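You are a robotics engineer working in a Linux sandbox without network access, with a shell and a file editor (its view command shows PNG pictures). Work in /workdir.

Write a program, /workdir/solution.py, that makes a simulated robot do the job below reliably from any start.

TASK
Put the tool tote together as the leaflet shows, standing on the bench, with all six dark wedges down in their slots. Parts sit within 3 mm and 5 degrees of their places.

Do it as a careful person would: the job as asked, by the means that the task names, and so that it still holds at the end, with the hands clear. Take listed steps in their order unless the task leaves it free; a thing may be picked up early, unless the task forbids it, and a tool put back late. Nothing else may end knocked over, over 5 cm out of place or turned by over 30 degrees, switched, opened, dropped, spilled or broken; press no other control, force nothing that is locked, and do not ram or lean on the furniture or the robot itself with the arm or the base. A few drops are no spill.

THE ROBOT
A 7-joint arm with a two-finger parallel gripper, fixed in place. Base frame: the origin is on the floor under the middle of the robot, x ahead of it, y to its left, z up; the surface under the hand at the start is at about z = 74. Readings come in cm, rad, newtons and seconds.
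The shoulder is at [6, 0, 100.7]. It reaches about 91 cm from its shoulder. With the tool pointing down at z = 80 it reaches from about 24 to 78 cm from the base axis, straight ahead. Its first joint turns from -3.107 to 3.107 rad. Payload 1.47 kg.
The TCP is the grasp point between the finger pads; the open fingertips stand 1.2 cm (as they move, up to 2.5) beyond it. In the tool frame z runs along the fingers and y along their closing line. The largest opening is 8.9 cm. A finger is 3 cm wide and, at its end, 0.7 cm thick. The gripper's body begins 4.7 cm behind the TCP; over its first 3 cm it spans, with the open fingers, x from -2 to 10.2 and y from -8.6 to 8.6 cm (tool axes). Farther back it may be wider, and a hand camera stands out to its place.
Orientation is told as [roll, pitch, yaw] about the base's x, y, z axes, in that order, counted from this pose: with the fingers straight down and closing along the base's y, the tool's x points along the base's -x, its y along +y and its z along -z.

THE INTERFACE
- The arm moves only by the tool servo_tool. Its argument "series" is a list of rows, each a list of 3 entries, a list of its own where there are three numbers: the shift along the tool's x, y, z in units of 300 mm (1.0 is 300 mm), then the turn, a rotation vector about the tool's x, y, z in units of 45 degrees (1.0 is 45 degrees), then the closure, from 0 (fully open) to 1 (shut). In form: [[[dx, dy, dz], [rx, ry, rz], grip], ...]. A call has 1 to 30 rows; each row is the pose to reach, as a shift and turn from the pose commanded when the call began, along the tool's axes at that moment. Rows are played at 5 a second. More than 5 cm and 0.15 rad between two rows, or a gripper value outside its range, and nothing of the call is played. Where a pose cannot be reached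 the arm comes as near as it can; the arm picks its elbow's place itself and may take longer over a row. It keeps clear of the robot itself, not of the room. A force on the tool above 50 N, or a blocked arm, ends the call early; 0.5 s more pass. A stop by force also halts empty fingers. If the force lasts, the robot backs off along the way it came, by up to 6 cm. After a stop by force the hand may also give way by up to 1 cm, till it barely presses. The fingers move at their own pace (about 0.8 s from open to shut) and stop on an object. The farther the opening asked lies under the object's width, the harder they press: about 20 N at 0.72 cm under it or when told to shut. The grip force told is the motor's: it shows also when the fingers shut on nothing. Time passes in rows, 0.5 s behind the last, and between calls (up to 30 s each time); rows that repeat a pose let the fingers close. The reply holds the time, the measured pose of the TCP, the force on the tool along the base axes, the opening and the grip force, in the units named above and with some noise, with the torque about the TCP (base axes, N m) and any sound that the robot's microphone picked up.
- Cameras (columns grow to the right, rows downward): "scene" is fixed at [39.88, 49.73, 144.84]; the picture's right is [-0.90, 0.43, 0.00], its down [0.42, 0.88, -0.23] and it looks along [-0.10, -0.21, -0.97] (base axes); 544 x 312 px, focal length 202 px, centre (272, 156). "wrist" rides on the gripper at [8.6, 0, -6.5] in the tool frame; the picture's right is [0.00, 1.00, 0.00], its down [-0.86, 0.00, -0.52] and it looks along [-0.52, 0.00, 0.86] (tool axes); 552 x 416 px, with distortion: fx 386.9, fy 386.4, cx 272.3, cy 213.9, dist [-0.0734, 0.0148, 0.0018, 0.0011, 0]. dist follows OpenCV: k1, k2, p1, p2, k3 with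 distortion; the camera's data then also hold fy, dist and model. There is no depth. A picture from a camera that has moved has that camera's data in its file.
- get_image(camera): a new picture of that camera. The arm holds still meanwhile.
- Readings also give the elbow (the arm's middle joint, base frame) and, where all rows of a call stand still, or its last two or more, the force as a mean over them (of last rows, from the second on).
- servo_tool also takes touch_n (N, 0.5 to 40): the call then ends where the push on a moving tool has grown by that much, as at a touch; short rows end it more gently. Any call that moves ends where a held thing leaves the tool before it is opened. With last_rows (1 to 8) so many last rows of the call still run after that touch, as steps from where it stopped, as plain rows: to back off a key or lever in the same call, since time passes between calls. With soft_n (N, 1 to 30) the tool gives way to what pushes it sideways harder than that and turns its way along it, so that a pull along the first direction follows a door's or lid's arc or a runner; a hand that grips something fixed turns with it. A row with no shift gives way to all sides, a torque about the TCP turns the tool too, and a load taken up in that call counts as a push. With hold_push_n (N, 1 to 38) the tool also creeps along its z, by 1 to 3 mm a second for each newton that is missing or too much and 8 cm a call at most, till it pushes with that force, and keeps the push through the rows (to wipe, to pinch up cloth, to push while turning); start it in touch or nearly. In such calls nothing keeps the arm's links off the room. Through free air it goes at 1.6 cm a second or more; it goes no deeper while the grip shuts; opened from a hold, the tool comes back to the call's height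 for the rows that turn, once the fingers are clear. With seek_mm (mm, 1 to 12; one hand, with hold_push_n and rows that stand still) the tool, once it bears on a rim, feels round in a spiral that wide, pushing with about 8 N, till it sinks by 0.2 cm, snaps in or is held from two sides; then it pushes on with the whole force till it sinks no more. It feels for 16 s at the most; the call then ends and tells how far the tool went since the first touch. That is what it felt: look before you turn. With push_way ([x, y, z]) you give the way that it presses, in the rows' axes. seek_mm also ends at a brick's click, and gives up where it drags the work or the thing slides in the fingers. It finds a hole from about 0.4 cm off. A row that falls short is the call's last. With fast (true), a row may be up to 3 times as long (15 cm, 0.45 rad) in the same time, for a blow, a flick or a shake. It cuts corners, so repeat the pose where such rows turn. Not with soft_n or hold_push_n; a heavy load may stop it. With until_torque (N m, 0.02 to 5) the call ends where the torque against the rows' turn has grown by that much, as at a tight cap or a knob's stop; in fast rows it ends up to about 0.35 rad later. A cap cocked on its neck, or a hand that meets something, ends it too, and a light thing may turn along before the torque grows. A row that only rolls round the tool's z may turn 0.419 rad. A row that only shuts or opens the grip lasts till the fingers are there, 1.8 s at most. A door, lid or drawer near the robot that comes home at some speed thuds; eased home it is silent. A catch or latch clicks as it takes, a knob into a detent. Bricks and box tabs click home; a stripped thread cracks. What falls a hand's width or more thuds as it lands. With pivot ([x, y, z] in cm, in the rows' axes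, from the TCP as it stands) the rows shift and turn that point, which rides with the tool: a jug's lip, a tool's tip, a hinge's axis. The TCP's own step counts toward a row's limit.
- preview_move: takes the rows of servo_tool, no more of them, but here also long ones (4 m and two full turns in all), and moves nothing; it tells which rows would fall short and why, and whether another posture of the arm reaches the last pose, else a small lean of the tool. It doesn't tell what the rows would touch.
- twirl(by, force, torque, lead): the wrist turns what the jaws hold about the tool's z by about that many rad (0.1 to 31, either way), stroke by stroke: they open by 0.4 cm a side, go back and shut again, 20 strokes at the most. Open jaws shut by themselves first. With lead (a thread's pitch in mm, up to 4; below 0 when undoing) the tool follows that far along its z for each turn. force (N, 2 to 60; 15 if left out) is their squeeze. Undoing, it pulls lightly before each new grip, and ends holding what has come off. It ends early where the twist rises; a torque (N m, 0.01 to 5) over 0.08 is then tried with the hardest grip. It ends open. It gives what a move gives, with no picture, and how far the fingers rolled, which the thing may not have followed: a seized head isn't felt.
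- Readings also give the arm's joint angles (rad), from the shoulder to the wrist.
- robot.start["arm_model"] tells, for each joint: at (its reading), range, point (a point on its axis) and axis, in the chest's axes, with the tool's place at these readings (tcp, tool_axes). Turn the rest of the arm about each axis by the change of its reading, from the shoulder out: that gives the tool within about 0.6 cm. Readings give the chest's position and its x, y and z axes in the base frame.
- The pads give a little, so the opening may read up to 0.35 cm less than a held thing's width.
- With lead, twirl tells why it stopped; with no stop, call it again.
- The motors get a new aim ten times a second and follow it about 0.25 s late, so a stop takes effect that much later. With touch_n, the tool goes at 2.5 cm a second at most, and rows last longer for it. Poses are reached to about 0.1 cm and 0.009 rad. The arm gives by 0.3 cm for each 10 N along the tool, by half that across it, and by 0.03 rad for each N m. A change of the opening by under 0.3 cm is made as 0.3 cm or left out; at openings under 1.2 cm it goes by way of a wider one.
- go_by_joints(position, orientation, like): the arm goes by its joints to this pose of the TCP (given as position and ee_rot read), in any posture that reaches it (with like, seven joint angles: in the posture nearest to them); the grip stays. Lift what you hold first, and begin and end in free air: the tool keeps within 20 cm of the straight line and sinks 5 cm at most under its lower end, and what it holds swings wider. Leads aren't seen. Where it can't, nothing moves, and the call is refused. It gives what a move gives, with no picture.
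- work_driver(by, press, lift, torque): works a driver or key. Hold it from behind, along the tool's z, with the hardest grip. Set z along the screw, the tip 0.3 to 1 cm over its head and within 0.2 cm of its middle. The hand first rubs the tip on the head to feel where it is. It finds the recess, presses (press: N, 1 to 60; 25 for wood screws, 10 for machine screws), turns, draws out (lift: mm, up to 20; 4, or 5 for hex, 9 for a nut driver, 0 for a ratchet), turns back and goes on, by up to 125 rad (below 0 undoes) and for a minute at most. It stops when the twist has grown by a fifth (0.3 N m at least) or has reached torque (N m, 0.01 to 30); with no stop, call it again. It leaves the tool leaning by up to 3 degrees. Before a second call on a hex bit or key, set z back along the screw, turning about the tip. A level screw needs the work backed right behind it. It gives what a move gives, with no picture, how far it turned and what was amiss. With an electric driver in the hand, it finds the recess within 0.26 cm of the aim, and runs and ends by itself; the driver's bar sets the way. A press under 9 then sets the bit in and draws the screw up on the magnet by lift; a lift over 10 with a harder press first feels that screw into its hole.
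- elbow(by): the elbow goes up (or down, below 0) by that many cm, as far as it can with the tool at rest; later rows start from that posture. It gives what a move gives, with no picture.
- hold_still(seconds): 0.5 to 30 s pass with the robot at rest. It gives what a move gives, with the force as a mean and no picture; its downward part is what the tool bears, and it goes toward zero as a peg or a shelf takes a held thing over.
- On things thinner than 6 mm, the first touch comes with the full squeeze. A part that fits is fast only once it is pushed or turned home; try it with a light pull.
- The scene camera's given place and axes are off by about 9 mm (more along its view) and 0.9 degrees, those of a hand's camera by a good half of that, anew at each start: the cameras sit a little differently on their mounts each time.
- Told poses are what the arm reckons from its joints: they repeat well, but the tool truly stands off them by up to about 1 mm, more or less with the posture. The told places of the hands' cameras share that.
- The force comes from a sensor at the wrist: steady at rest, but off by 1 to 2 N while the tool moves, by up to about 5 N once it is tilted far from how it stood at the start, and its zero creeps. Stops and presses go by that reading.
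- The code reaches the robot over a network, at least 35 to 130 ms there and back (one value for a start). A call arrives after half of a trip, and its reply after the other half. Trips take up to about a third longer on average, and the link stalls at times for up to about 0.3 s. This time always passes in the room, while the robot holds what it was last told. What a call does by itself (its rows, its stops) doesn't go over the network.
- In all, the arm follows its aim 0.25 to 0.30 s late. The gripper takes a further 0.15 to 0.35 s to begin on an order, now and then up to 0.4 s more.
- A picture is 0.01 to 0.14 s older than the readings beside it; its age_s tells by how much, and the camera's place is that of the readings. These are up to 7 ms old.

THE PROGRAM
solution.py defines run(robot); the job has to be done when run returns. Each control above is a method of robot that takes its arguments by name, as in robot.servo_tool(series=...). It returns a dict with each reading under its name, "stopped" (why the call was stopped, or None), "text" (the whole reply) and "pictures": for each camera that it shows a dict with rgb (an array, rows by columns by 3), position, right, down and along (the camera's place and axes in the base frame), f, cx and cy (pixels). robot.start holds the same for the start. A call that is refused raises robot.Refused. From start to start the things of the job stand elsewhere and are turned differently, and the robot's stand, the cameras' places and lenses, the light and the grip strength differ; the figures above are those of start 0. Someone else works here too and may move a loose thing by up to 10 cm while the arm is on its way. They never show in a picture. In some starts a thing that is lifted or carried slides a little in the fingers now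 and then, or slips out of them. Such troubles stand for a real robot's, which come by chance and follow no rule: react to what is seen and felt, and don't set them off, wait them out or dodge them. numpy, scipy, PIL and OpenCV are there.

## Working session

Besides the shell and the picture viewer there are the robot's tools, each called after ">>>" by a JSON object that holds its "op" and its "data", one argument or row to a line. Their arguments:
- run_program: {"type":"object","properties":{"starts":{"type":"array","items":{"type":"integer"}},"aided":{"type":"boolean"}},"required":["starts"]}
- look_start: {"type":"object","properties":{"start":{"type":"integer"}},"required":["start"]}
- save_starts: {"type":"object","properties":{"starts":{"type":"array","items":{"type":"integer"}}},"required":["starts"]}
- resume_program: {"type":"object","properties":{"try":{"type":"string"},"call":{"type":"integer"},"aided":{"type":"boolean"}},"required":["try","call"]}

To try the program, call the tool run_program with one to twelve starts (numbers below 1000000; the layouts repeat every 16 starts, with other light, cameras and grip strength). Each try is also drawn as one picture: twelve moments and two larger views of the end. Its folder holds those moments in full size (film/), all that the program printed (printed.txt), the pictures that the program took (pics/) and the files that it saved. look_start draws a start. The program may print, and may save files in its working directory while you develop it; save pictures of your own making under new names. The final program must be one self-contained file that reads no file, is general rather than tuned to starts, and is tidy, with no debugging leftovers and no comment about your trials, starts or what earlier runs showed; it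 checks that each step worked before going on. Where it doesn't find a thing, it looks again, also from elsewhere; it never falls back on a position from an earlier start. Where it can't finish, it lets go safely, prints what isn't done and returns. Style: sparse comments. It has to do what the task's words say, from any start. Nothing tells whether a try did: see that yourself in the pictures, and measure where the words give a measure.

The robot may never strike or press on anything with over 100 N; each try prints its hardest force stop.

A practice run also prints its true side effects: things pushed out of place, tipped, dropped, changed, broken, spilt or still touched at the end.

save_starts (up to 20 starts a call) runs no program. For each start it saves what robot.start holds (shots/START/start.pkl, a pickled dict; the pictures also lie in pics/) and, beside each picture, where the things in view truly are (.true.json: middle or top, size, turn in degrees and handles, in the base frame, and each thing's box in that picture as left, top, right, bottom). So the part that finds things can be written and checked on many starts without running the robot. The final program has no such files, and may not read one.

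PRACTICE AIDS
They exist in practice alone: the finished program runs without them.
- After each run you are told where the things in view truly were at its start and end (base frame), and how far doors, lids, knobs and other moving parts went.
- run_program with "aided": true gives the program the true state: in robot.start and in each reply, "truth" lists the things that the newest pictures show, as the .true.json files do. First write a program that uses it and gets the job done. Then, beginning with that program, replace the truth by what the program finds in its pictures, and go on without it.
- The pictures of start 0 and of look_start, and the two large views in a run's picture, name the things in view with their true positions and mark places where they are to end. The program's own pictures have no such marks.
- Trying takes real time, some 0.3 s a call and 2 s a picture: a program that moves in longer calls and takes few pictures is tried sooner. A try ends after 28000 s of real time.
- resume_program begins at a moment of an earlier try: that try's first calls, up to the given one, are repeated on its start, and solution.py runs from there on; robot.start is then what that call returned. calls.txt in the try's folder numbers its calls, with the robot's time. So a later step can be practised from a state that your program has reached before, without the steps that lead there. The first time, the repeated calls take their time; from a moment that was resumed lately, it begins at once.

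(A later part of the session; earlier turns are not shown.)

```bash
cd /workdir && cat src/60_job.py
```

```text
# ---------------------------------------------------------------- the job

# Offsets across the way (aside, and square to that) to try in turn where a part does not enter.
NUDGES = [(0, 0), (0, 0), (0.06, 0), (-0.06, 0), (0, 0.05), (0, -0.05), (0.11, 0), (-0.11, 0),
          (0.05, 0.05), (-0.05, -0.05), (0.05, -0.05), (-0.05, 0.05)]
LAG = np.repeat([0.1, 0.009], 3)


class Job(Planner):
    def __init__(self, robot):
        super().__init__(robot)
        self.put_aside = []

    def take(self, plan):
        """Grips the thing as planned, after a last look at it."""
        arm, thing = self.arm, plan.thing
        thing.T = thought = thing.T @ plan.twin
        self.travel(thing.T @ plan.grip @ shift(0, 0, -HOVER), plan.width + SPARE)
        self.look()
        if any(other.lost for other in self.things) or norm(thing.skin - carry(thought, thing.shape.skin)).max() > 0.8:
            raise Trouble('things have moved')
        grip = thing.T @ plan.grip
        if not self.go([grip @ shift(0, 0, -k) for k in (4.5, 3.5, 2.7, 2, 1.4, 0.9, 0.5, 0.2, 0)], touch_n=6):
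            arm.move(grip @ shift(0, 0, -HOVER))
            thing.lost = True
            raise Trouble('the fingers met something')
        arm.set_opening(0)
        self.width = plan.width
        if not -0.5 < arm.opening - plan.width < 0.25:
            self.let_go()
            thing.lost = True
            raise Trouble(f'no grip on the {thing.shape.name}')
        off = inv(arm.measured) @ thing.T @ plan.G
        self.hold = self.first_hold = shift(off[:3, 3] * [1, 0, 1]) @ spin(rotvec(off) * Y) @ inv(plan.G)
        self.held = thing
        self.look()

    def let_go(self):
        arm, self.held = self.arm, None
        arm.set_opening(self.width + SPARE)
        arm.follow([arm.T @ shift(0, 0, -k) for k in (0.4, 1, 2, 3, 4.5, HOVER)])

    def creep(self, way, steps, most, rest=None):
        """Goes on by single millimetres till the push reaches `most`. Tells whether it went all the way."""
        rest = self.arm.force() if rest is None else rest
        for _ in range(steps):
            if not self.go([shift(0.1 * way) @ self.arm.T] * 4) or (rest - self.arm.felt) @ way > most:
                return False
        return True

    def set_down(self, T):
        self.travel(shift(1.2 * Z) @ T @ inv(self.hold))
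        self.look()
        self.go(line(self.arm.T, shift(0.7 * Z) @ T @ inv(self.hold), 0.2), touch_n=4)
        self.creep(-Z, 18, 0.6)
        thing = self.held
        self.let_go()
        thing.T = T
        self.look()

    def slide(self, T):
        """Slides the held bottom over the bench."""
        self.go(line(self.arm.T, T @ inv(self.hold), 0.3), touch_n=8)
        self.let_go()
        self.look()

    def move_aside(self, thing, depth=0):
        """Sets the thing down in a free place: upright, or else on another face."""
        upright, *rests = thing.shape.rests
        rests = [rest for rest in rests if all((rest @ twin)[2, :3] @ thing.T[2, :3] < 0.9 for twin in thing.shape.twins)]
        standing = any((upright @ twin)[2, :3] @ thing.T[2, :3] > 0.9 for twin in thing.shape.twins)
        plan = (self.plan_moving(thing, [upright], self.next_grips(thing.shape)) or self.plan_moving(thing, [upright])
                or (not standing and self.plan_moving(thing, rests)))
        if not plan or depth > 3:
            raise Trouble(f'the {thing.shape.name} cannot be moved')
        self.carry_out(plan, self.set_down, depth)

    def aim(self, seat, left, nudge=(0, 0)):
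        offset = nudge[0] * seat.aside + nudge[1] * np.cross(seat.way, seat.aside)
        if seat.shape is SIDE:
            offset = offset - 0.02 * seat.aside  # the groove's inner wall guides it, the outer does not
        return shift(self.bottom.T[:3, :3] @ offset) @ self.place_of(seat, left)

    def align(self, seat, gate, nudge):
        """Brings the held part square before a gate.

        The servo comes to rest up to half a millimetre off, anew after each small detour;
        so it makes detours until the picture shows the part in line.
        """
        arm, thing, R = self.arm, self.held, self.bottom.T[:3, :3]
        way, aside = R @ seat.way, R @ seat.aside
        leads = [-14 * seat.way + 0.8 * Z] if seat.shape is HANDLE else seat.leads
        across = np.eye(3) - np.outer(way, way) - (np.outer(Z, Z) if seat.shape is END else 0)
        errors = [np.zeros(6)]
        for k in range(9):
            lag = np.clip(np.mean(errors[1:] or errors, 0), -LAG, LAG)
            goal = self.aim(seat, gate + 0.28, nudge) @ inv(self.hold) @ shift(-lag[:3]) @ spin(-lag[3:])
            if gate == seat.gates[0]:
                detour = shift(0.9 * way + 0.35 * (aside + np.cross(way, aside))) @ goal @ spin([0.025] * 3)
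            else:
                hole = carry(self.place_of(seat), 10.7 * seat.way + 0.8 * Z)
                detour = shift(0.4 * way) @ spin_about(hole, 0.025 * (aside + np.cross(way, aside))) @ goal
            if seat.shape is END:
                goal = shift(0.2 * Z) @ goal
            back = shift(0.4 * way) @ arm.T
            self.go([back] + line(back, detour, 0.5) + [detour] + line(detour, goal, 0.4) + [goal])
            if seat.shape is END:
                self.creep(-Z, 7, 1.5)
            commanded, view = arm.T, self.look()
            if self.bottom.lost:
                raise Trouble('the tote has moved')
            off = inv(commanded) @ view.tool
            errors.append(np.r_[off[:3, 3], rotvec(off)])
            wanted = self.aim(seat, self.depth_left(seat, thing), nudge)
            miss = carry(thing.T, leads) - carry(wanted, leads)
            if seat.shape is END:  # it stands on the bench, whatever height the picture suggests
                rays = carry(wanted, leads) - view.T[:3, 3]
                miss -= rays * miss[:, 2:] / rays[:, 2:]
            miss = np.abs(miss @ across @ R).max()
            skew = norm(rotvec(inv(wanted) @ thing.T))
            slack = (3 if seat.shape is WEDGE else 1) * (1 + 0.12 * k)
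            if miss < 0.02 * slack and skew < 0.007 * slack:
                return

    def enter(self, seat, gate):
        way = self.bottom.T[:3, :3] @ seat.way
        for nudge in NUDGES:
            self.align(seat, gate, nudge)
            before = self.depth_left(seat, self.held) - gate
            steps = max(2, round(before / 0.1) + (8 if seat.shape is END else 4))
            free = self.creep(-way, steps, {END: 6, WEDGE: 5, HANDLE: 2}.get(seat.shape, 1.2))
            self.look()
            if free and self.depth_left(seat, self.held) < gate - 0.18:
                return
            self.go(line(self.arm.T, shift(0.7 * way) @ self.arm.T, 0.3))
        raise Trouble(f'the {seat.shape.name} does not enter')

    def advance(self, seat, left):
        """Slides the held part along its way till this much is left."""
        arm, thing = self.arm, self.held
        for _ in range(9):
            now = self.depth_left(seat, thing)
            if now < left + 0.06:
                return
            way, step = self.place_of(seat, 1)[:3, 3] - self.place_of(seat)[:3, 3], min(now - left, 6)
            start = self.place_of(seat, now) @ inv(self.hold) if seat.shape is HANDLE else arm.T
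            if not self.go(line(arm.T, start, 0.3) + line(start, shift(-step * way) @ start, 0.25), touch_n=7):
                self.go([shift(0.2 * way) @ arm.T] * 2)
            self.look()
        raise Trouble(f'the {seat.shape.name} is stuck')

    def insert(self, seat, until):
        thing, R = self.held, self.bottom.T[:3, :3]
        if not self.engaged(seat, thing):
            self.travel(self.approach(seat) @ inv(self.hold))
            self.look()
        for gate in seat.gates:
            if until < gate < self.depth_left(seat, thing) + 0.3:
                if gate != seat.gates[0]:
                    self.advance(seat, gate + 0.7)
                self.enter(seat, gate)
        if seat.shape is HANDLE:
            self.advance(seat, until)
        else:
            self.advance(seat, until + 0.3)
            self.creep(-R @ seat.way, 6 + round(until / 0.1), 5 if seat.shape is END else 2)
        self.look()
        self.let_go()
        self.check(seat, thing)

    def engaged(self, seat, thing):
        """Whether the thing has entered the seat, if only by a little."""
        left = self.depth_left(seat, thing)
        return -2 < left < seat.gates[0] - 0.1 and any(
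            norm(carry(thing.T @ twin, seat.leads) - carry(self.place_of(seat, left), seat.leads)).max()
            < (2 if seat.shape is HANDLE else 0.5) for twin in seat.shape.twins)

    def offset_from(self, seat, T):
        off = inv(self.bottom.T @ seat.T) @ T
        return norm(carry(off, seat.shape.middle) - seat.shape.middle), norm(rotvec(off))

    def check(self, seat, thing):
        """Counts the thing as seated if a picture shows it in its place."""
        view = self.look()
        fit = self.refit([thing], view, ANYHOW / 10, ANYHOW)
        distance, angle = self.offset_from(seat, fit.T)
        if fit.score < 0.45:
            thing.lost = True
        elif distance < 0.2 and angle < 0.07:
            off = inv(self.bottom.T @ seat.T) @ fit.T
            thing.T, thing.lost = self.bottom.T @ seat.T @ levelled(off, 0), False
            seat.thing, thing.seat = thing, seat
        else:
            thing.T, thing.lost = fit.T, False

    def choose(self, seats):
        """The next seat to fill and a plan for it. Parts that have entered already come first."""
        loose, options = self.loose(seats[0].shape), []
        for seat, thing in itertools.product(seats, loose):
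            if self.engaged(seat, thing):
                return seat, self.plan_fitting(seat, [thing], self.depth_left(seat, thing))
        for seat in seats:
            for seat.way in (X, -X) if seat.shape is HANDLE else (seat.way,):
                plan = self.plan_fitting(seat, loose, seat.start)
                options += [(plan, seat, seat.way)] if plan else []
        if not options:
            return seats[0], None
        plan, seat, seat.way = min(options, key=lambda option: option[0].cost)
        return seat, plan

    def prepare(self):
        """Makes one move that is better made before the ends stand. Tells whether there was any."""
        if not list(self.good_sites(self.bottom.T[None], 0.5)):
            plan = self.plan_sliding()
            if plan:
                self.site = plan.goal
                self.carry_out(plan, self.slide)
                return True
        self.site = None
        for thing in self.loose():
            near = BOTTOM.gap(thing.shape, inv(self.bottom.T) @ thing.T, 12) < 12
            grips = self.next_grips(thing.shape) if near and thing.shape is not END else []
            if grips and thing not in self.put_aside and not self.stays_at_hand(thing.shape, thing.T, grips):
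                self.put_aside.append(thing)
                self.move_aside(thing)
                return True
        return False

    def carry_out(self, plan, then, depth=0):
        """Takes the thing and goes on with it; but first clears away one thing that is in the way."""
        if plan.blockers:
            return self.move_aside(min(plan.blockers, key=lambda other: other.shape.radius), depth + 1)
        self.take(plan)
        then(plan.goal)

    def do_next(self):
        for thing in self.things:
            if thing.lost:
                self.find_again(thing)
        if len(self.tote()) == 1 and self.prepare():
            return
        seat, plan = self.choose(self.open_seats())
        if plan:
            self.carry_out(plan, functools.partial(self.insert, seat))
        elif self.loose(seat.shape) and self.seat_grips(seat, seat.start):
            self.move_aside(min(self.loose(seat.shape), key=lambda thing: -thing.T[2, 2]))
        else:
            raise Trouble(f'no {seat.shape.name} can be brought to its place')

    def assemble(self):
        troubles = 0
        for _ in range(70):
            if not self.open_seats():
                return
            try:
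                self.do_next()
            except Trouble as trouble:
                print(f'Trouble: {trouble}.')
                troubles += 1
                if troubles > 3 or self.held:
                    raise


def run(robot):
    job = Job(robot)
    job.survey()
    job.assemble()
```

```bash
cd /workdir && cat src/20_vision.py
```

```text
# ---------------------------------------------------------------- vision

CAMERA = pose(Rotation.from_matrix([[0, -0.8558, -0.5172], [1, 0, 0], [0, -0.5172, 0.8558]]).as_matrix(),
              (8.63, 0, -6.41))
# Mean and spread of log(R/G), log(G/B) and log(G), counted from the bench's colour.
TONES = {
    'bench': [((0, 0, 0), (.02, .022, .2)), ((.02, .03, -.55), (.025, .035, .3))],
    'grey': [((-.035, -.12, -.2), (.04, .05, .8))],
    'paper': [((-.045, -.1, .33), (.025, .035, .15))],
    'beech': [((.14, .165, .09), (.02, .027, .16)), ((.17, .21, -.55), (.045, .06, .35))],
    'cherry': [((.28, .22, -.2), (.035, .04, .22)), ((.35, .31, -.7), (.06, .08, .45))],
    'pine': [((.02, .063, .27), (.02, .02, .14)), ((.075, .145, -.35), (.035, .05, .27))],
    'walnut': [((.2, .06, -.87), (.03, .03, .18)), ((.22, .14, -1.2), (.06, .07, .33))],
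    'deal': [((.07, .175, .2), (.025, .027, .14)), ((.16, .32, -.55), (.05, .09, .35))],
}
WIDE = (20, 16, 12, 9, 7, 5, 4, 3, 2, 2)
ON_BENCH = np.array([3, 3, 0.02, 0.0005, 0.0005, 0.5])


def tip_reach(opening):
    return np.interp(opening, [0, 1.2, 2.7, 4.5, 6.7, 8.9], [2.45, 2.42, 2.36, 2.2, 1.8, 1.2])


def finger_blocks(opening, margin=0.0):
    y, tip, m = opening / 2, tip_reach(opening), margin
    return np.array(mirrored([box(-1.5 - m, 1.5 + m, y - m / 3, y + 0.75 + m, tip - 1.9, tip + m),
                              box(-1.5 - m, 1.5 + m, y - m / 3, y + 1.35 + m, -4.7, tip - 1.8 + m)], Y))


def sample(image, uv):
    flat = np.asarray(uv, np.float32).reshape(-1, 2)
    pad = -len(flat) % 512
    grid = np.r_[flat, np.zeros((pad, 2), np.float32)].reshape(-1, 512, 2)
    out = cv2.remap(image, grid, None, cv2.INTER_LINEAR, borderMode=cv2.BORDER_REPLICATE)
    return out.reshape(-1, *image.shape[2:])[:len(flat)].reshape(*uv.shape[:-1], *image.shape[2:])


def tone_shares(colour, burnt):
    """How well each pixel suits each tone. Where a channel is burnt out, its colour is only a lower bound."""
    like = dict.fromkeys(TONES, 0)
    for tone, modes in TONES.items():
        for mean, spread in modes:
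            off = (colour - np.float32(mean)) / np.float32(spread)
            off[burnt & (off < 0)] = 0
            like[tone] += (1 + np.einsum('ijk,ijk->ij', off, off) / 4) ** -4 / np.float32(np.prod(spread) ** 0.5)
    ground = like['bench'] + like['grey']
    rivals = 0.15 * (sum(like.values()) - ground)
    return {tone: l / (l + 0.01 + rivals + (ground - l if tone in ('bench', 'grey') else ground - 0.15 * l))
            for tone, l in like.items()}


class Camera:
    """What is learnt about a camera: how it sits on its mount and how it shows the bench."""

    def __init__(self):
        self.offset, self.bench = np.eye(4), None


class View:
    def __init__(self, picture, camera, opening=None):
        self.camera, self.opening = camera, opening
        axes = np.c_[picture['right'], picture['down'], picture['along']]
        self.told = pose(Rotation.from_matrix(axes).as_matrix(), picture['position'])
        self.tool = self.told @ inv(CAMERA)
        self.focal = np.array([picture['f'], picture.get('fy', picture['f'])])
        self.centre = np.array([picture['cx'], picture['cy']]) - 0.5
        self.dist = picture.get('dist', np.zeros(5))
        rgb = np.asarray(picture['rgb'], np.float32)
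        self.size = np.array(rgb.shape[1::-1])
        self.image = cv2.GaussianBlur(rgb, (0, 0), 0.6)
        log = np.log(cv2.GaussianBlur(rgb, (0, 0), 1.0) + 4)
        self.colour = np.dstack([log[..., 0] - log[..., 1], log[..., 1] - log[..., 2], log[..., 1]])
        self.shares = None

    @property
    def T(self):
        return self.told @ self.camera.offset

    def tone(self, name):
        if self.shares is None:
            colour = self.colour - self.camera.bench
            plain = (np.abs(colour) < [0.025, 0.03, 0.7]).all(2)
            if plain.mean() > 0.1:
                colour[..., 2] -= np.clip(np.percentile(colour[plain, 2], 60), -0.3, 0.3)
            self.shares = tone_shares(colour, self.image[..., [0, 1, 1]] > 250)
            self.shares['paper'] = cv2.morphologyEx(  # the drawings on it count as paper
                self.shares['paper'], cv2.MORPH_CLOSE, cv2.getStructuringElement(cv2.MORPH_CROSS, (91, 91)))
        return self.shares[name]

    def project(self, points):
        c = carry(inv(self.T), points)
        depth = np.maximum(c[..., 2], 1)
        x, y = c[..., 0] / depth, c[..., 1] / depth
        k1, k2, p1, p2, k3 = self.dist
        r2 = np.minimum(x * x + y * y, 2)
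        gain = 1 + r2 * (k1 + r2 * (k2 + r2 * k3))
        uv = np.stack([x * gain + 2 * p1 * x * y + p2 * (r2 + 2 * x * x),
                       y * gain + p1 * (r2 + 2 * y * y) + 2 * p2 * x * y], -1) * self.focal + self.centre
        return uv, (c[..., 2] > 3) & (uv > 4).all(-1) & (uv < self.size - 5).all(-1)

    def outline(self, blocks):
        mask = np.zeros(self.size[::-1], np.uint8)
        for block in blocks:
            if carry(inv(self.T), block)[:, 2].max() > 3:
                cv2.fillConvexPoly(mask, cv2.convexHull(self.project(block)[0].round().astype(np.int32)), 1)
        return mask

    def fingers(self):
        return [] if self.opening is None else carry(self.tool, finger_blocks(self.opening, 0.15))

    def visible(self, thing, others):
        """Indices of the edge points that this picture can show."""
        shape, T, eye = thing.shape, thing.T, self.T[:3, 3]
        index = np.nonzero(norm(carry(T, shape.edges) - eye) < shape.range)[0]
        index = index[self.project(carry(T, shape.edges[index]))[1]]
        lifted = shape.edges + 0.05 * shape.outward
        if len(index):
            index = index[~hidden(shape.normals, shape.offsets, lifted[index], carry(inv(T), eye))]
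        if len(index) and self.opening is not None:
            index = index[~hidden(*planes(self.fingers()), carry(T, lifted[index]), eye)]
        ray = carry(T, shape.middle) - eye
        for other in others:
            k = np.clip((other.middle - eye) @ ray / (ray @ ray), 0, 1)
            near = norm(eye + k * ray - other.middle) < other.shape.radius + k * shape.radius + 1
            if len(index) and near and other is not thing:
                back = inv(other.T)
                index = index[~hidden(other.shape.normals, other.shape.offsets,
                                      carry(back @ T, lifted[index]), carry(back, eye))]
        return index

    def match(self, shape, T, index, span):
        """Seeks each edge point across its edge: offset (px), weight, slope (px per cm), support, rim."""
        points, along, outward = carry(T, shape.edges[index]), *(
            v[index] @ T[:3, :3].T for v in (shape.along, shape.outward))
        rays = points - self.T[:3, 3]
        across = unit(np.cross(rays, along))
        across *= np.where((across * outward).sum(1) < 0, -1, 1)[:, None]
        rim = np.abs((unit(np.cross(across, along)) * outward).sum(1)) < shape.sharpness[index]
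        uv, framed = self.project(points)
        tangent = unit(self.project(points + 0.02 * along)[0] - uv)
        normal = tangent[:, ::-1] * [1, -1]
        gain = ((self.project(points + 0.02 * across)[0] - uv) * normal).sum(1) / 0.02
        normal *= np.sign(gain)[:, None]
        steps = np.arange(-span - 2.5, span + 2.6, 0.5)
        spots = uv[:, None] + normal[:, None] * steps[:, None]
        profile = sum(sample(self.image, spots + k * tangent[:, None]) for k in (-1.5, 0, 1.5)) / 3
        slope = norm(profile[:, 5:-3] - profile[:, 3:-5]) / np.sqrt(profile[:, 4:-4].mean(2) / 120 + 0.1)
        tone = sample(self.tone(shape.tone), spots)
        inner, outer, steps = tone[:, :-8], tone[:, 8:], steps[4:-4]
        fitting = np.where(rim[:, None], (0.15 + 0.85 * inner) * (1 - 0.6 * outer),
                           0.15 + 0.85 * np.minimum(inner, outer))
        if span > 6:  # from afar only the outline can be told from other edges
            fitting = rim[:, None] * np.clip(1.6 * inner, 0, 1) * np.clip(1 - 1.6 * outer, 0, 1)
        merit = slope / (slope + 15) * fitting * np.exp(-0.5 * (steps / (0.6 * span)) ** 2)
        merit = merit[:, 1:-1] * ((slope[:, 1:-1] > slope[:, :-2]) & (slope[:, 1:-1] >= slope[:, 2:]))
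        i, j = np.arange(len(index)), merit.argmax(1) + 1
        a, b, c = slope[i, j - 1], slope[i, j], slope[i, j + 1]
        found = framed & (merit.max(1) > 0)
        offset = np.where(found, steps[j] + 0.25 * (a - c) / np.minimum(a - 2 * b + c, -1e-6), span)
        weight = found * np.clip(b / 20, 0, 1) ** 2 * np.clip(fitting[i, j] * 2.5, 0, 1)
        support = found * np.clip((b - 3) / 7, 0, 1) * np.exp(-0.5 * (offset / 0.9) ** 2)
        support *= np.clip(0.2 + 2 * inner[i, j], 0, 1)
        shaded = outward[:, 2] < -0.4  # lower edges merge with the shadow
        weight *= np.where(shaded, 0.3, 1) / (1 + (offset / ((0.7 if span > 6 else 0.3) * span)) ** 2) ** 2
        return offset, weight, across * np.abs(gain)[:, None], support, rim & ~shaded


class Fit:
    """Draws the edges of things that move as one onto those in some pictures.

    spread holds what is known beforehand: three shifts and three turns, about the axes of the pose `about`.
    """

    def __init__(self, things, views, others, spread=ON_BENCH, about=None, spans=(6, 5, 4, 3, 2, 2), move=np.eye(4)):
        about = shift(things[0].T[:3, 3]) if about is None else about
        others = [other for other in others if other not in things]
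        back, stiffness = inv(about), np.diag(np.asarray(spread, float) ** -2)
        for step, span in enumerate(spans):
            if step in (0, len(spans) - 2):
                group = [Thing(thing.shape, move @ thing.T) for thing in things]
                seen = [(view, thing, view.visible(moved, others + group))
                        for view in views for thing, moved in zip(things, group)]
            so_far = back @ move @ about
            H, g = stiffness.copy(), -stiffness @ np.r_[so_far[:3, 3], rotvec(so_far)]
            support, rims = [np.zeros(0)], [np.zeros(0, bool)]
            for view, thing, index in seen:
                if len(index) > 3:
                    offset, weight, slope, good, rim = view.match(thing.shape, move @ thing.T, index, span)
                    slope = slope @ about[:3, :3]
                    J = np.c_[slope, np.cross(carry(back @ move @ thing.T, thing.shape.edges[index]), slope)]
                    H += J.T @ (J * weight[:, None])
                    g += J.T @ (weight * offset)
                    support.append(good)
                    rims.append(rim)
            change = np.linalg.solve(H, g)
            move = rigid(about @ shift(change[:3]) @ spin(change[3:]) @ back @ move)
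        support, rims = np.concatenate(support), np.concatenate(rims)
        self.move, self.T = move, rigid(move @ things[0].T)
        self.count, self.total = rims.sum(), support.sum()
        self.score = support[rims].sum() / (self.count + 3)
        self.doubt = np.sqrt(np.diag(np.linalg.inv(H)))


def bench_colour(colours):
    """The commonest warm colour among these."""
    colours = colours[(colours[:, 0] > -0.05) & (colours[:, 1] > 0.02)]
    colours = colours[::max(1, len(colours) // 1500)] / [0.015, 0.02, 0.25]
    near = norm(colours[:, None] - colours) < 1.5
    return np.float32(np.median(colours[near[near.sum(1).argmax()]], 0) * [0.015, 0.02, 0.25])


def calibrate(camera, things, views, spans):
    """Fits the camera's offset together with the things' places. Returns how far the bench's height moved."""
    rise = 0.0
    for span in spans:
        n = 7 + 3 * len(things)
        H, g = np.diag(np.r_[[4.0] * 3, [1e4] * 3, 4.0, np.ones(n - 7)]), np.zeros(n)
        for view, (k, thing) in itertools.product(views, enumerate(things)):
            index = view.visible(thing, things)
            if len(index) < 10:
                continue
            offset, weight, slope, _, _ = view.match(thing.shape, thing.T, index, span)
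            points = carry(thing.T, thing.shape.edges[index])
            local = slope @ view.T[:3, :3]
            J = np.zeros((len(index), n))
            J[:, :7] = np.c_[-local, -np.cross(carry(inv(view.T), points), local), slope[:, 2]]
            J[:, 7 + 3 * k:10 + 3 * k] = np.c_[slope[:, :2], np.cross(points - thing.T[:3, 3], slope)[:, 2]]
            H += J.T @ (J * weight[:, None])
            g += J.T @ (weight * offset)
        change = np.linalg.solve(H, g)
        camera.offset = camera.offset @ shift(change[:3]) @ spin(change[3:6])
        for thing, (x, y, turn) in zip(things, change[7:].reshape(-1, 3)):
            thing.T = shift(x, y, change[6]) @ spin_about(thing.T[:3, 3], turn * Z) @ thing.T
        rise += change[6]
    return rise


def floor_grid(low, high, cell):
    return np.stack(np.meshgrid(*(np.arange(a, b, cell) for a, b in zip(low, high))), -1)


def at_height(grid, z):
    return np.concatenate([grid, np.full((*grid.shape[:-1], 1), z)], -1)


def same_both_ways(shape, T):
    return any(abs(rotvec(T @ twin @ inv(T))[2]) > 3 for twin in shape.twins)


def template_peaks(shape, rest, evidence, grid, allowed, count):
    """Allowed places on the grid where slices of the resting shape agree with evidence(height)."""
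    cell = grid[0, 1, 0] - grid[0, 0, 0]
    hull = carry(rest, shape.hull)
    top, reach = hull[:, 2].max(), norm(hull[:, :2]).max()
    half = int((reach + 1.5) / cell) + 1
    patch = floor_grid([-half * cell] * 2, [(half + 0.5) * cell] * 2, cell / 2)[:4 * half + 1, :4 * half + 1]
    layers = []
    for z in [0.5, 3] if shape is LEAFLET else [top - 0.1, 0.55 * top, 0.2 * top][:3 if top > 2 else 1]:
        solid = shape.inside(carry(inv(rest), at_height(patch, z))).astype(np.float32)
        ring = cv2.dilate(solid, np.ones((2 * int(2 / cell) + 1,) * 2)) - cv2.dilate(solid, np.ones((3, 3)))
        if shape is LEAFLET:
            solid, ring = (part * (patch[..., 1] < 0.6 * z - 7) for part in (solid, ring))
        kernel = solid / solid.sum() - (0.3 if layers else 1 if shape is LEAFLET else 0.7) * ring / ring.sum()
        layers.append((kernel * (0.5 if layers else 1), evidence(z)))
    halves = same_both_ways(shape, rest) or (shape is not LEAFLET and top > 5)
    turns = np.arange(0, np.pi if halves else 2 * np.pi, min(0.26, 1.0 / reach))
    best, best_turn = np.full(grid.shape[:2], -9, np.float32), np.zeros(grid.shape[:2])
    for turn in turns:
        warp = cv2.getRotationMatrix2D((2 * half, 2 * half), -np.degrees(turn), 1)
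        score = 0
        for kernel, layer in layers:
            turned = cv2.blur(cv2.warpAffine(kernel, warp, kernel.shape), (3, 3))[::2, ::2] * 4
            score = score + cv2.filter2D(layer, -1, turned, borderType=cv2.BORDER_CONSTANT)
        best_turn[score > best] = turn
        best = np.maximum(best, score)
    best *= allowed * 2 / (len(layers) + 1)
    peaks = []
    for _ in range(count):
        cell_index = np.unravel_index(best.argmax(), best.shape)
        peaks.append((best[cell_index], shift(*grid[cell_index], 0) @ spin(best_turn[cell_index] * Z) @ rest))
        best[norm(grid - grid[cell_index]) < max(1.5, 0.4 * reach)] = -9
    return peaks


def evidence_for(shape, views, others, grid, level):
    """How far the pictures agree that the shape's colour is at some height over the grid."""
    maps = []
    for view in views:
        free = 1 - view.outline(view.fingers()).astype(np.float32)
        for other in others:
            covered = cv2.dilate(view.outline(carry(other.T, other.shape.blocks)), np.ones((5, 5)))
            free *= 1 - covered * (1 if other.shape is LEAFLET else np.minimum(1, 3 * view.tone(other.shape.tone)))
        maps.append(np.dstack([free * view.tone(shape.tone), free]))

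    def evidence(z):
        total = np.zeros((*grid.shape[:2], 2))
        for view, both in zip(views, maps):
            uv, framed = view.project(at_height(grid, level + z))
            total = total + sample(both, uv) * framed[..., None]
        return (total[..., 0] / (total[..., 1] + 0.4)).astype(np.float32)

    return evidence


def turned_round(shape, T):
    return spin_about(carry(T, shape.middle), np.pi * Z) @ T


def best_facing(shape, fit, views, others):
    """Some things look much the same both ways round: takes the way that shows more of their edges."""
    if shape is LEAFLET or same_both_ways(shape, fit.T):
        return fit
    spans = (3, 2, 2) if fit.score > 0.7 else WIDE
    other_way = Fit([Thing(shape, turned_round(shape, fit.T))], views, others, spans=spans)
    return max(fit, other_way, key=lambda f: f.total)


def overlap(shape, T, other):
    return other.shape.inside(carry(inv(other.T) @ T, shape.skin)).mean()


def search(shape, views, others, spot, radius, rests, count=3):
    """Fits of the shape where it may rest within radius of a spot and at its height, best first."""
    reach = radius + min(shape.radius + 2, 24)
    grid = floor_grid(spot[:2] - reach, spot[:2] + reach, 0.3 if shape is WEDGE else 0.8 if shape is LEAFLET else 0.4)
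    evidence = functools.lru_cache(None)(evidence_for(shape, views, others, grid, spot[2]))
    allowed, fits = norm(grid - spot[:2]) < radius, []
    peaks = [peak for rest in rests for peak in template_peaks(shape, rest, evidence, grid, allowed, count)]
    for merit, T in sorted(peaks, key=lambda peak: -peak[0]):
        if merit > 0.12:
            fit = best_facing(shape, Fit([Thing(shape, shift(spot[2] * Z) @ T)], views, others, spans=WIDE), views, others)
            if fit.count > 20 and all(overlap(shape, fit.T, other) < 0.1 for other in others):
                fits.append(fit)
                if fit.score > 0.8 and len(rests) == 1:
                    break
    return sorted(fits, key=lambda f: -f.score)
```

```bash
cd /workdir && cat src/40_bench.py src/45_lookout.py
```

```text
# ---------------------------------------------------------------- the bench



class Bench:
    """Knows what stands where, and how to get about and look without touching it."""

    def __init__(self, robot):
        self.arm = Arm(robot)
        self.things, self.level, self.floor = [], 74.0, 0.0
        self.bottom = self.held = self.hold = self.first_hold = self.width = self.outline = self.fence = None

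    def of(self, shape):
        return [thing for thing in self.things if thing.shape is shape]

    def set_outline(self, points):
        """The bench reaches at least as far as these points; the hand stays near them and the robot."""
        self.outline = points[ConvexHull(points[:, :2]).vertices, :2]
        self.fence = ConvexHull(np.r_[self.outline, self.arm.shoulder[None, :2]]).equations

    def beyond_fence(self, points):
        return (points[..., :2] @ self.fence[:, :2].T + self.fence[:, 2]).max(-1)

    def room(self, T, opening, most=2.0):
        """The least gap round the hand at T and what it holds."""
        points = carry(T, np.concatenate([solid.hull for solid in hand(opening)]))
        least = min(points[:, 2].min() - self.level - self.floor, 10.5 - self.beyond_fence(points).max(), most)
        if self.held:
            least = min(least, carry(T @ self.hold, self.held.shape.hull)[:, 2].min() - self.level + 0.6)
        for thing in self.things:
            if thing is not self.held:
                there = inv(T) @ thing.T
                least = min(least, hand_gap(thing.shape, there, opening, most))
                if self.held:
                    least = min(least, self.held.shape.gap(thing.shape, inv(self.hold) @ there, most))
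        return least

    def raised(self, T, z, opening, tight):
        """A pose about over T at this height with a clear way between the two, and its joint angles."""
        inward, rise = unit((self.arm.shoulder - T[:3, 3]) * [1, 1, 0]), max(0, z - T[2, 3])
        back = -T[:3, 2] * [1, 1, 0] * min(rise, 8) / max(0.5, -T[2, 2])
        for lean in 0, back, 5 * np.cross(Z, inward), 5 * np.cross(inward, Z):
            options = np.array([shift(k * inward + lean + rise * Z) @ T for k in (0, 1, 2, 4, 7, 11, 16, -5, -10)])
            q, reached = self.arm.solve(options)
            top = options[reached.argmax()]
            if reached.any() and all(self.room(P, opening, 0.7) > tight for P in line(T, top, 1.5)):
                return top, q[reached.argmax()]

    def route(self, goal, opening):
        """The lowest clear way: up, across by the joints, and down."""
        here = self.arm.T
        tight = min(self.room(here, opening), self.room(goal, opening), 0.7) - 0.15
        D = inv(here) @ goal
        if norm(D[:3, 3]) < 5 and norm(rotvec(D)) < 0.3:
            if all(self.room(T, opening, 0.7) > tight for T in line(here, goal)):
                return line(here, goal)
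        for z in min(here[2, 3], goal[2, 3]) + np.array([0, 1.5, 3, 5, 7, 10, 13, 16, 20, 24, 29, 35]):
            tops = self.raised(here, z, opening, tight), self.raised(goal, z, opening, tight)
            if None in tops:
                continue
            (A, qa), (B, qb) = tops
            across = self.arm.between(qa, qb)[1:-1] + [B]
            if all(self.room(T, opening, 1.3) > 1.2 for T in across[::-1]):
                return line(here, A, 1.5) + [A] + across + [B] + line(B, goal, 1.5)
        raise Trouble('no clear way')

    def go(self, poses, opening=None, **options):
        """Follows the poses, minding that what is held stays in the fingers."""
        done = self.arm.follow(poses, opening, **options)
        if self.held:
            self.held.T = self.arm.T @ self.hold
            if not done:
                self.arm.force()
            if self.arm.opening < self.width - 0.55:
                thing, self.held = self.held, None
                thing.lost = True
                raise Trouble(f'the {thing.shape.name} slipped out')
        return done

    def travel(self, goal, opening=None):
        arm = self.arm
        if not self.held and abs(arm.joints[2]) > 0.35 and self.room(arm.T, arm.opening, 4) > 3.5:
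            arm.by_joints(arm.T)
        path = self.route(goal, max(arm.opening, opening or 0))
        if not self.go(path, opening):
            raise Trouble('stopped on the way')
        if norm(arm.measured[:3, 3] - goal[:3, 3]) > 0.2:
            arm.T = arm.measured

    def viewpoint(self, target, distance, azimuth, slant=0.55):
        """A free tool pose from which the camera looks at the target, about as asked."""
        asked = np.array(list(itertools.product(np.arange(-7, 9) * np.pi / 8, (0.1, 0.32, 0.55, 0.8), (1, 1.2, 1.5))))
        asked = asked[np.argsort(np.abs(asked[:, 0]) + 2 * np.abs(asked[:, 1] - slant) + 2 * asked[:, 2])]
        poses = np.array([shift(target) @ spin((azimuth + turn) * Z) @ DOWN @ spin((tilt - 0.544) * -Y)
                          @ pose(CAMERA[:3, :3]) @ shift(0, 0, -distance * far) @ inv(CAMERA)
                          for turn, tilt, far in asked])
        for T in poses[self.arm.solve(poses)[1]]:
            eye = (T @ CAMERA)[:3, 3]
            spots = target + np.outer(np.linspace(0.2, 1, 40), eye - target)
            if self.room(T, FULL) > 1.5 and all(
                    t.lost or t is self.held or t.shape.distance(carry(inv(t.T), spots)).min() > 0.3
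                    for t in self.things):
                return T

    def view(self, target, distance, azimuth, slant=0.55):
        T = self.viewpoint(np.asarray(target, float), distance, azimuth, slant)
        if T is None:
            return []
        self.travel(T, FULL)
        return [self.arm.picture()]

# ---------------------------------------------------------------- finding things

STOCK = {BOTTOM: 1, LEAFLET: 1, END: 2, SIDE: 2, STAND: 1, HANDLE: 1, DIVIDER: 2, WEDGE: 6}
# Spots to look at (ahead of the bottom and to its left), with the view's azimuth and slant.
FIRST_TOUR = [(12, -12, -0.8, 0.8), (12, -36, -1.0, 0.55), (-2, -40, -1.9, 0.1), (-10, -26, -2.4, 0.32),
              (0, 0, -1.9, 0.55), (-8, 0, 3.1, 0.1), (0, 0, 1.9, 0.55), (-12, 28, 2.4, 0.32), (0, 34, 1.6, 0.1),
              (10, 28, 1.0, 0.55), (10, 10, 0.8, 0.8)]
SECOND_TOUR = [(-22, 30, 2.4, 0.55), (-24, -5, 3.1, 0.32), (-14, -45, -1.9, 0.55), (5, -52, -1.2, 0.55)]
THIRD_TOUR = [(24, -30, -0.6, 0.55), (22, 0, 0.4, 0.32), (20, 25, 0.8, 0.55), (-5, 42, 1.6, 0.55), (0, 0, 2.4, 0.1)]

# How far things may be from where they are thought to be: three shifts and three turns.
AT_REST = np.array([0.1, 0.1, 0.005, 0.0003, 0.0003, 0.02])
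AS_A_WHOLE = np.array([0.3, 0.3, 0.03, 0.0007, 0.0007, 0.03])
IN_PLAY = np.array([0.02, 0.02, 0.002, 0.0002, 0.001, 0.003])
IN_HAND = np.array([0.05, 0.02, 0.03, 0.003, 0.005, 0.003])
SLID = np.array([1.5, 0.05, 1.5, 0.01, 0.4, 0.01])
ANYHOW = np.array([0.3, 0.3, 0.3, 0.05, 0.05, 0.05])
NEAR = (6, 6, 5, 4, 3, 2, 2)


def levelled(T, z):
    return shift(*T[:2, 3], z) @ spin(heading(T[:3, 0]) * Z)


class Lookout(Bench):
    """Finds the things on the bench and keeps track of them."""

    def rough_bottom(self):
        view = View(self.arm.robot.get_image(camera='scene')['pictures']['scene'], Camera())
        grid = floor_grid((15, -60), (90, 80), 0.7)
        uv, framed = view.project(at_height(grid, self.level))
        near = np.abs(norm(grid - self.arm.shoulder[:2]) - 54) < 26
        view.camera.bench = bench_colour(sample(view.colour, uv)[framed & near])
        evidence = evidence_for(BOTTOM, [view], [], grid, self.level)
        T = template_peaks(BOTTOM, BOTTOM.rests[0], evidence, grid, near, 1)[0][1]
        return self.facing(shift(0, 0, self.level) @ T)

    def facing(self, T):
        """The bottom's pose, turned so that x points away from the robot."""
        away = T[:2, 1] @ (T[:3, 3] - self.arm.shoulder)[:2] > 0
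        return T @ spin((QUARTER if away else -QUARTER) * Z)

    def tour(self, frame, stops):
        return [view for u, v, azimuth, slant in stops
                for view in self.view(carry(frame, [u, v, 0]), 42, heading(frame[:, 0]) + azimuth, slant)]

    def find_bottom(self, frame, views):
        grid = carry(frame, at_height(floor_grid((-15, -30), (15, 30), 1.0), 0))
        colours = [sample(view.colour, uv)[framed] for view in views for uv, framed in [view.project(grid)]]
        self.arm.camera.bench = bench_colour(np.concatenate(colours))
        for fit in search(BOTTOM, views, [], frame[:3, 3], 35, BOTTOM.rests):
            bottom = Thing(BOTTOM, fit.T)
            self.arm.camera.offset = np.eye(4)
            rise = calibrate(self.arm.camera, [bottom], views, WIDE)
            if Fit([bottom], views, [], spans=(2, 2)).score > 0.55:
                self.level += rise
                return bottom
        self.arm.camera.offset = np.eye(4)

    def hunt(self, shape, views, spot, radius, rests, others):
        """The pose of one more thing of this shape, or None. Doubtful finds get a closer look."""
        for k in range(4):
            fits = search(shape, views, others, spot, radius, rests, 5 if len(rests) == 1 else 2)
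            if shape is LEAFLET:
                ahead = unit(spot - self.arm.shoulder)
                return next((fit.T for fit in fits if fit.score > 0.25 and fit.T[:3, 1] @ ahead > 0.4), None)
            if not fits or fits[0].score < (0.35 if k < 3 else 0.6):
                return None
            if k == 3 or (fits[0].score > 0.72 and fits[0].count > 8 * shape.radius + 40):
                return fits[0].T
            middle = carry(fits[0].T, shape.middle)
            views += self.view(middle, 36, heading(middle - self.arm.shoulder) + (1.6, -1.6, 0)[k], 0.2)

    def take_stock(self, frame, views, any_way_up):
        for shape, number in STOCK.items():
            spot, radius = ((26, 0, 0), 22) if shape is LEAFLET else ((0, -5, 0), 62)
            while len(self.of(shape)) < number:
                rests = shape.rests if any_way_up else shape.rests[:1]
                T = self.hunt(shape, views, carry(frame, spot), radius, rests, self.things)
                if T is None:
                    break
                self.things.append(Thing(shape, T))
        return len(self.things) == sum(STOCK.values())

    def survey(self):
        arm, bottom, views = self.arm, None, []
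        self.floor = 27
        arm.move(shift(0, 0, max(0, self.level + 33 - arm.T[2, 3])) @ arm.T, 2)
        for _ in range(3):
            frame = self.rough_bottom()
            outward = unit((frame[:3, 3] - arm.shoulder) * [1, 1, 0])
            arm.by_joints(shift(*(arm.shoulder + 42 * outward)[:2], self.level + 35)
                          @ spin((heading(outward) - 0.9) * Z) @ DOWN)
            self.set_outline(carry(frame, box(-14, 14, -30, 28, 0, 0)))
            views += self.tour(frame, FIRST_TOUR)
            bottom = self.find_bottom(frame, views)
            if bottom:
                break
        else:
            raise Trouble('the bottom is not to be seen')
        self.bottom, self.things = bottom, [bottom]
        frame = self.facing(bottom.T)
        for later, stops in enumerate(([], SECOND_TOUR, THIRD_TOUR)):
            views += self.tour(frame, stops)
            if self.take_stock(frame, views, later == 2):
                break
        parts = [thing for thing in self.things if thing.shape is not LEAFLET]
        self.level += calibrate(arm.camera, parts, views, (4, 3, 2, 2))
        self.set_outline(np.concatenate([carry(thing.T, thing.shape.hull) for thing in self.things]))
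        self.floor = 0

    def tote(self):
        return [thing for thing in self.things if thing.seat or thing is self.bottom]

    def move_tote(self, move):
        for thing in self.tote():
            thing.T = rigid(move @ thing.T)

    def refit(self, things, view, close, far, about=None):
        """Fits things near where they were, and farther off if they are not seen there."""
        fit = Fit(things, [view], self.things, close, about, NEAR)
        if fit.score < 0.65 and fit.count > 8:
            wide = Fit(things, [view], self.things, far, about, WIDE)
            if wide.score > fit.score + 0.12 and wide.total > 1.1 * fit.total:
                return wide
        return fit

    def track_held(self, view):
        thing, pads = self.held, view.tool @ shift(0, 0, 1.5)
        thing.T = view.tool @ self.first_hold
        fit = self.refit([thing], view, IN_HAND, SLID, pads)
        if fit.score < 0.5:
            slides = [shift(x, 0, z) @ spin(turn * Y) for x, z, turn in itertools.product(
                (0, -0.7, 0.7), (0, 0.7), (0, -0.2, 0.2))]
            slid = max((Fit([thing], [view], self.things, SLID, pads, WIDE, pads @ slide @ inv(pads))
                        for slide in slides), key=lambda f: f.total * f.score)
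            fit = slid if slid.score > fit.score + 0.12 and slid.total > 1.1 * fit.total else fit
        if fit.score > 0.35:
            self.hold = inv(view.tool) @ fit.T
            if norm(carry(fit.T, thing.shape.hull) - carry(thing.T, thing.shape.hull)).max() > 0.25:
                self.first_hold = self.hold
        thing.T = view.tool @ self.hold

    def track_tote(self, view):
        bottom = self.bottom
        self.move_tote(levelled(bottom.T, self.level) @ inv(bottom.T))
        fit = self.refit(self.tote(), view, AS_A_WHOLE, ON_BENCH)
        if fit.count > 50 and fit.score > 0.45:
            self.move_tote(fit.move)
            for thing in self.tote():
                fit = Fit([thing], [view], self.things, IN_PLAY, thing.T, (4, 3, 2, 2))
                if fit.count > 25 and fit.score > 0.5:
                    thing.T = fit.T
        elif fit.count > 150 and fit.score < 0.3:
            bottom.lost = True

    def look(self):
        """Takes a picture and brings all that it shows up to date."""
        view = self.arm.picture()
        if self.held:
            self.track_held(view)
        self.track_tote(view)
        for thing in self.things:
            if thing not in [self.held, *self.tote()] and thing.shape is not LEAFLET and not thing.lost:
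                aloft = carry(thing.T, thing.shape.hull)[:, 2].min() > self.level + 1
                fit = self.refit([thing], view, *((ANYHOW / 5, ANYHOW) if aloft else (AT_REST, ON_BENCH)))
                if fit.count > 15 and fit.score > 0.6:
                    thing.T = fit.T
                elif fit.count > 25 + 3 * thing.shape.radius and fit.score < 0.3:
                    thing.lost = True
        return view

    def find_again(self, thing):
        spot, views = np.r_[thing.middle[:2], self.level], []
        others = [other for other in self.things if not other.lost]
        azimuth, frame = heading(spot - self.arm.shoulder), self.facing(self.bottom.T)
        self.floor = 18 if thing.shape in (END, BOTTOM) else 7
        for radius, turns in ((16, (1.3, -1.3)), (28, (0, 2.4, -2.4)), (70, ())):
            for turn in turns:
                views += self.view(spot, 32 if radius < 20 else 42, azimuth + turn, 0.3)
            if not turns:
                views += self.tour(frame, FIRST_TOUR + SECOND_TOUR)
            T = self.hunt(thing.shape, views, spot, radius, thing.shape.rests, others)
            if T is not None:
                if thing is self.bottom:
                    self.move_tote(max((T @ twin @ inv(thing.T) for twin in BOTTOM.twins), key=np.trace))
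                thing.T, thing.lost = thing.T if thing is self.bottom else T, False
                break
        self.floor = 0
        if thing.lost:
            raise Trouble(f'a {thing.shape.name} is not to be seen')
```

```bash
cd /workdir && cat tmp/dev.py dev.sh build.sh tmp/t10.py tmp/ck.py tmp/L.py
```

```text
# ======== dev wrapper
import pickle, os, time, traceback
RESUME = None
STOP_AFTER = None
#DEVCONF
class _R:
    def __init__(s, robot): s.robot, s.start, s.n = robot, robot.start, 0
    def __getattr__(s, name):
        f = getattr(s.robot, name)
        def g(**k):
            s.n += 1
            o = f(**k)
            if name != 'get_image' and (o['stopped'] or 'out of reach' in o['text'] or 'sound' in o['text'].lower()):
                _log('  !', name, o['stopped'], [l for l in o['text'].split('\n') if 'reach' in l or 'ound' in l])
            return o
        return g
_LOG = []
_S = {'job': None, 'pic': 0, 'r': None}
def _log(*a):
    with open('log.txt', 'a') as f: f.write('%4d %s\n' % (_S['r'].n, ' '.join(str(x) for x in a).replace('np.float64', '')))
def _r(v, n=2): return np.round(v, n).tolist()
SH = {s.name: s for s in (BOTTOM, END, SIDE, DIVIDER, HANDLE, WEDGE, STAND, LEAFLET)}
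class _P(pickle.Pickler):
    def persistent_id(s, o): return o.name if isinstance(o, Shape) else 'robot' if isinstance(o, _R) else None
class _U(pickle.Unpickler):
    def persistent_load(s, i): return _S['r'] if i == 'robot' else SH[i]
    def find_class(s, m, n): return globals()[n] if n in ('Job', 'Arm', 'Thing', 'Seat', 'Camera', 'View', 'Plan') else super().find_class(m, n)
def _state(o): return {k: v for k, v in o.__dict__.items()}
def _save(name):
    j = _S['job']; d = _state(j); a = _state(j.arm); a['reply'] = {k: v for k, v in a['reply'].items() if k != 'pictures'}
    a['camera'] = _state(a['camera']); d['arm'] = a
    objs = j.things + [s for st in j.steps for s in st]
    class P(_P):
        def persistent_id(s, o):
            if isinstance(o, (Thing, Seat)): return 'obj%d' % objs.index(o)
            return _P.persistent_id(s, o)
    P(open(name, 'wb')).dump((d, [_state(o) for o in objs]))
def _load(name, n_things=16):
    objs = {}
    class U(_U):
        def persistent_load(s, i):
            if i.startswith('obj'): return objs.setdefault(int(i[3:]), object.__new__(Thing))
            return _U.persistent_load(s, i)
    d, states = U(open(name, 'rb')).load()
    for k, st in enumerate(states):
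        o = objs.setdefault(k, object.__new__(Thing)); o.__dict__.update(st)
        if 'gates' in st: o.__class__ = Seat
    j = object.__new__(Job); a = object.__new__(Arm); a.__dict__.update(d['arm']); c = Camera(); c.__dict__.update(a.camera); a.camera = c
    j.__dict__.update(d); j.arm = a
    return j
def _overlay(j, v):
    im = cv2.resize(v.image[..., ::-1].astype(np.uint8), None, fx=2, fy=2, interpolation=cv2.INTER_CUBIC)
    for t in j.things:
        for p in (v.project(carry(t.T, t.shape.edges[v.visible(t, j.things)]))[0] * 2 + .5).round().astype(int):
            im[p[1]:p[1] + 2, p[0]:p[0] + 2] = (0, 0, 255) if t.lost else (255, 0, 255) if t is j.held else (255, 255, 0) if t in j.tote() else (0, 255, 0)
    return im
def _wrap(cls, name, before=None, after=None):
    old = getattr(cls, name)
    def f(self, *a, **k):
        if before: before(self, *a, **k)
        o = old(self, *a, **k)
        if after: after(self, o, *a, **k)
        return o
    setattr(cls, name, f)
def _after_look(j, v):
    n = _S['r'].n
    cv2.imwrite('L%04d.jpg' % n, _overlay(j, v), [1, 85]); _save('K%04d.pkl' % n)
    msg = ''
    if j.held:
        f = Fit([j.held], [v], j.things, IN_HAND / 100, v.tool, (2, 2)); h = j.hold @ _S.get('hold0', np.eye(4))
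        msg = 'held %.2f/%d d%s r%s' % (f.score, f.count, _r(h[:3, 3]), _r(rotvec(h), 3))
        s = _S.get('seat')
        if s:
            left = j.depth_left(s, j.held); w = j.place_of(s, left); leads = [-14 * s.way + 0.8 * Z] if s.shape is HANDLE else s.leads
            msg += ' left %.2f miss %s rot %s' % (left, _r((carry(j.held.T, leads) - carry(w, leads)) @ j.bottom.T[:3, :3] * 10, 1), _r(rotvec(j.held.T @ inv(w)) @ j.bottom.T[:3, :3], 3))
    f = Fit(j.tote(), [v], j.things, IN_PLAY / 100, None, (2, 2))
    _log('look', msg, 'tote %.2f/%d' % (f.score, f.count), _r(j.bottom.T[:3, 3]), [t.shape.name for t in j.things if t.lost] or '')
def _before_next(j):
    seats = j.open_seats()
    _S['seat'] = None; _save('S%04d.pkl' % _S['r'].n)
    done = sum(bool(s.thing) for st in j.steps for s in st)
    _log('== next', seats[0].shape.name, 'done', done, 'clock', j.arm.reply.get('clock'), 'cpu', round(time.process_time()))
    if STOP_AFTER is not None and done >= STOP_AFTER: raise SystemExit
def _before_take(j, p):
    _S['hold0'] = p.G
    _log('take', p.thing.shape.name, _r(p.thing.middle, 1), 'G', _r(p.G[:3, 3]), 'tilt', _r(tilts(p.thing.T @ p.twin @ p.grip)), 'w', p.width, 'goal', _r(p.goal if np.ndim(p.goal) == 0 else p.goal[:3, 3], 1))
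_wrap(Lookout, 'look', None, _after_look)
_wrap(Job, 'do_next', _before_next)
_wrap(Job, 'take', _before_take, lambda j, o, p: _log('  opening', j.arm.opening))
_wrap(Job, 'insert', lambda j, s, u: _S.update(seat=s))
_wrap(Job, 'align', lambda j, s, g, n: _log('align', g, n))
_wrap(Job, 'creep', lambda j, *a: _S.update(n0=_S['r'].n, F=[]), lambda j, o, *a: _log('  creep', o, 'steps', _S['r'].n - _S['n0'] - 1, 'of', a[1], 'F', [_r(-f @ a[0], 1) for f, g in _S['F']], [_r(-g @ a[0], 1) for f, g in _S['F']]))
_wrap(Arm, 'follow', None, lambda a, o, *x, **k: _S.setdefault('F', []).append((a.felt, np.array(a.reply['ft_force']))))
_wrap(Job, 'check', None, lambda j, o, s, t: _log('check', bool(s.thing), t.lost, _r((inv(j.bottom.T @ s.T) @ t.T)[:3, 3]), _r(rotvec(inv(j.bottom.T @ s.T) @ t.T), 3)))
_wrap(Lookout, 'find_again', lambda j, t: _log('find', t.shape.name, _r(t.middle, 1)), lambda j, o, t: _log('  found', _r(t.middle, 1), 'up', _r(t.T[2, :3])))
_wrap(Lookout, 'survey', None, lambda j, o: _log('survey', len(j.things), 'level', _r(j.level), 'cam', _r(j.arm.camera.offset[:3, 3])))
_oi = Trouble.__init__
Trouble.__init__ = lambda s, m: (_log('TROUBLE', m), _oi(s, m))[1]
_run = run
def run(robot):
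    r = _S['r'] = _R(robot)
    try:
        if RESUME:
            r.n = int(RESUME[-8:-4]); j = _S['job'] = _load(RESUME); j.assemble()
        else:
            _wrap(Job, '__init__', None, lambda j, o, rb: _S.update(job=j)); _run(r)
    except SystemExit: pass
    except Exception: _log(traceback.format_exc()); print(traceback.format_exc()[-400:])
    j = _S['job']; print('seated', sum(bool(s.thing) for st in j.steps for s in st), 'cpu', round(time.process_time()))
#!/bin/bash
# dev.sh "python config"
cd /workdir; sed "s|^#DEVCONF|$1|" tmp/dev.py > tmp/dev_built.py; ./build.sh tmp/dev_built.py; python3 -c "import ast;ast.parse(open('solution.py').read())"
#!/bin/bash
cd /workdir; cat src/[1-9]*.py > solution.py; cp solution.py tmp/sol.py
for f in "$@"; do cat $f >> solution.py; done
# offline planning on the true layouts
from sol import *
from lay import layout
import pickle,sys,time
LE={2:(70.5,60.1,-51),4:(61.1,57.5,-38),8:(77.5,49.4,-40),9:(77.9,-10.4,-91),12:(55.6,58.6,-37),0:(64.6,62.8,-50),1:(76.8,57.9,-48)}
class Rb: pass
class Sim(Job):
    def take(s,p):
        s.p=p; p.thing.T=p.thing.T@p.twin; s.arm.T=p.thing.T@p.grip; s.width=p.width; s.held,s.hold,s.width=p.thing,inv(p.G),p.width
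    def set_down(s,T):
        s.route(shift(1.2*Z)@T@inv(s.hold),s.width)
        s.out.append('MOVE %s t%.1f'%(s.held.shape.name,tilts(s.arm.T))); s.held.T=T; s.held=None
        if sum('MOVE' in o for o in s.out[-8:])==8: raise KeyError('loop')
    def slide(s,T): s.out.append('SLIDE %s %.2f'%((inv(s.bottom.T)@T)[:2,3].round(1),rotvec(inv(s.bottom.T)@T)[2])); s.bottom.T=T; s.held=None
    def insert(s,seat,until):
        if not s.engaged(seat,s.held): s.route(s.approach(seat)@inv(s.hold),s.width)
        until=0 if seat.shape is WEDGE else until; t=s.held
        t.T=s.place_of(seat,until); s.out.append('%s%s%s'%(seat.shape.name[:3],' t%.1f'%tilts(t.T@s.p.G) if tilts(t.T@s.p.G)>.01 and seat.step!=1 else '',' %.1f'%until if until else '')); s.held=None
        if until==0: seat.thing,t.seat=t,seat
def make(k):
    r=Rb(); r.start=pickle.load(open(f'shots/{k}/start.pkl','rb')); j=Sim(r); j.things=layout(k); j.bottom=j.of(BOTTOM)[0]; j.out=[]
    if k in LE and not j.of(LEAFLET): j.things.append(Thing(LEAFLET,shift(*LE[k][:2],74)@spin(np.radians(LE[k][2])*Z)))
    j.set_outline(np.concatenate([carry(t.T,t.shape.hull) for t in j.things])); return j
if __name__=='__main__':
  for k in map(int,sys.argv[1:]):
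    j=make(k); t0=time.time()
    try: j.assemble()
    except (Trouble,KeyError) as e: j.out.append('FAIL %s'%e)
    print(k,round(time.time()-t0),'; '.join(j.out),flush=True)
# load checkpoints and pictures of a run
import sys,glob,json,os
src=open('/workdir/solution.py').read(); exec(src)
from PIL import Image
class _Fake: n=0
_S['r']=_Fake(); _log=lambda *a:print(*a)
def rundir(k): return glob.glob('/workdir/runs/%s*'%k)[0]
def job(k,n):
    d=rundir(k); f='%s/K%04d.pkl'%(d,n)
    return _load(f if os.path.exists(f) else '%s/S%04d.pkl'%(d,n))
def picfiles(k):
    d=rundir(k); calls=[l.split() for l in open(d+'/calls.txt')]
    ns=[int(c[0]) for c in calls if 'get_image' in c]; fs=sorted(glob.glob(d+'/pics/*.png'))
    return dict(zip(ns[::-1],fs[::-1]))
def view(k,n,j,opening=None):
    f=picfiles(k)[n]; p=json.load(open(f[:-4]+'.json')); p['rgb']=np.asarray(Image.open(f).convert('RGB'))
    return View(p,j.arm.camera,j.arm.opening if opening is None else opening)
import sys,cv2,glob,numpy as np
d=glob.glob('runs/%s*'%sys.argv[1])[0]; ims=[cv2.imread('%s/L%04d.jpg'%(d,int(n))) for n in sys.argv[2:]]
if len(ims)>1: ims=[cv2.resize(i,None,fx=.72,fy=.72,interpolation=cv2.INTER_AREA) for i in ims]; ims+=[ims[0]*0]*(len(ims)%2); ims=[np.hstack(ims[i:i+2]) for i in range(0,len(ims),2)]
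cv2.imwrite('tmp/v.png',np.vstack(ims))
```

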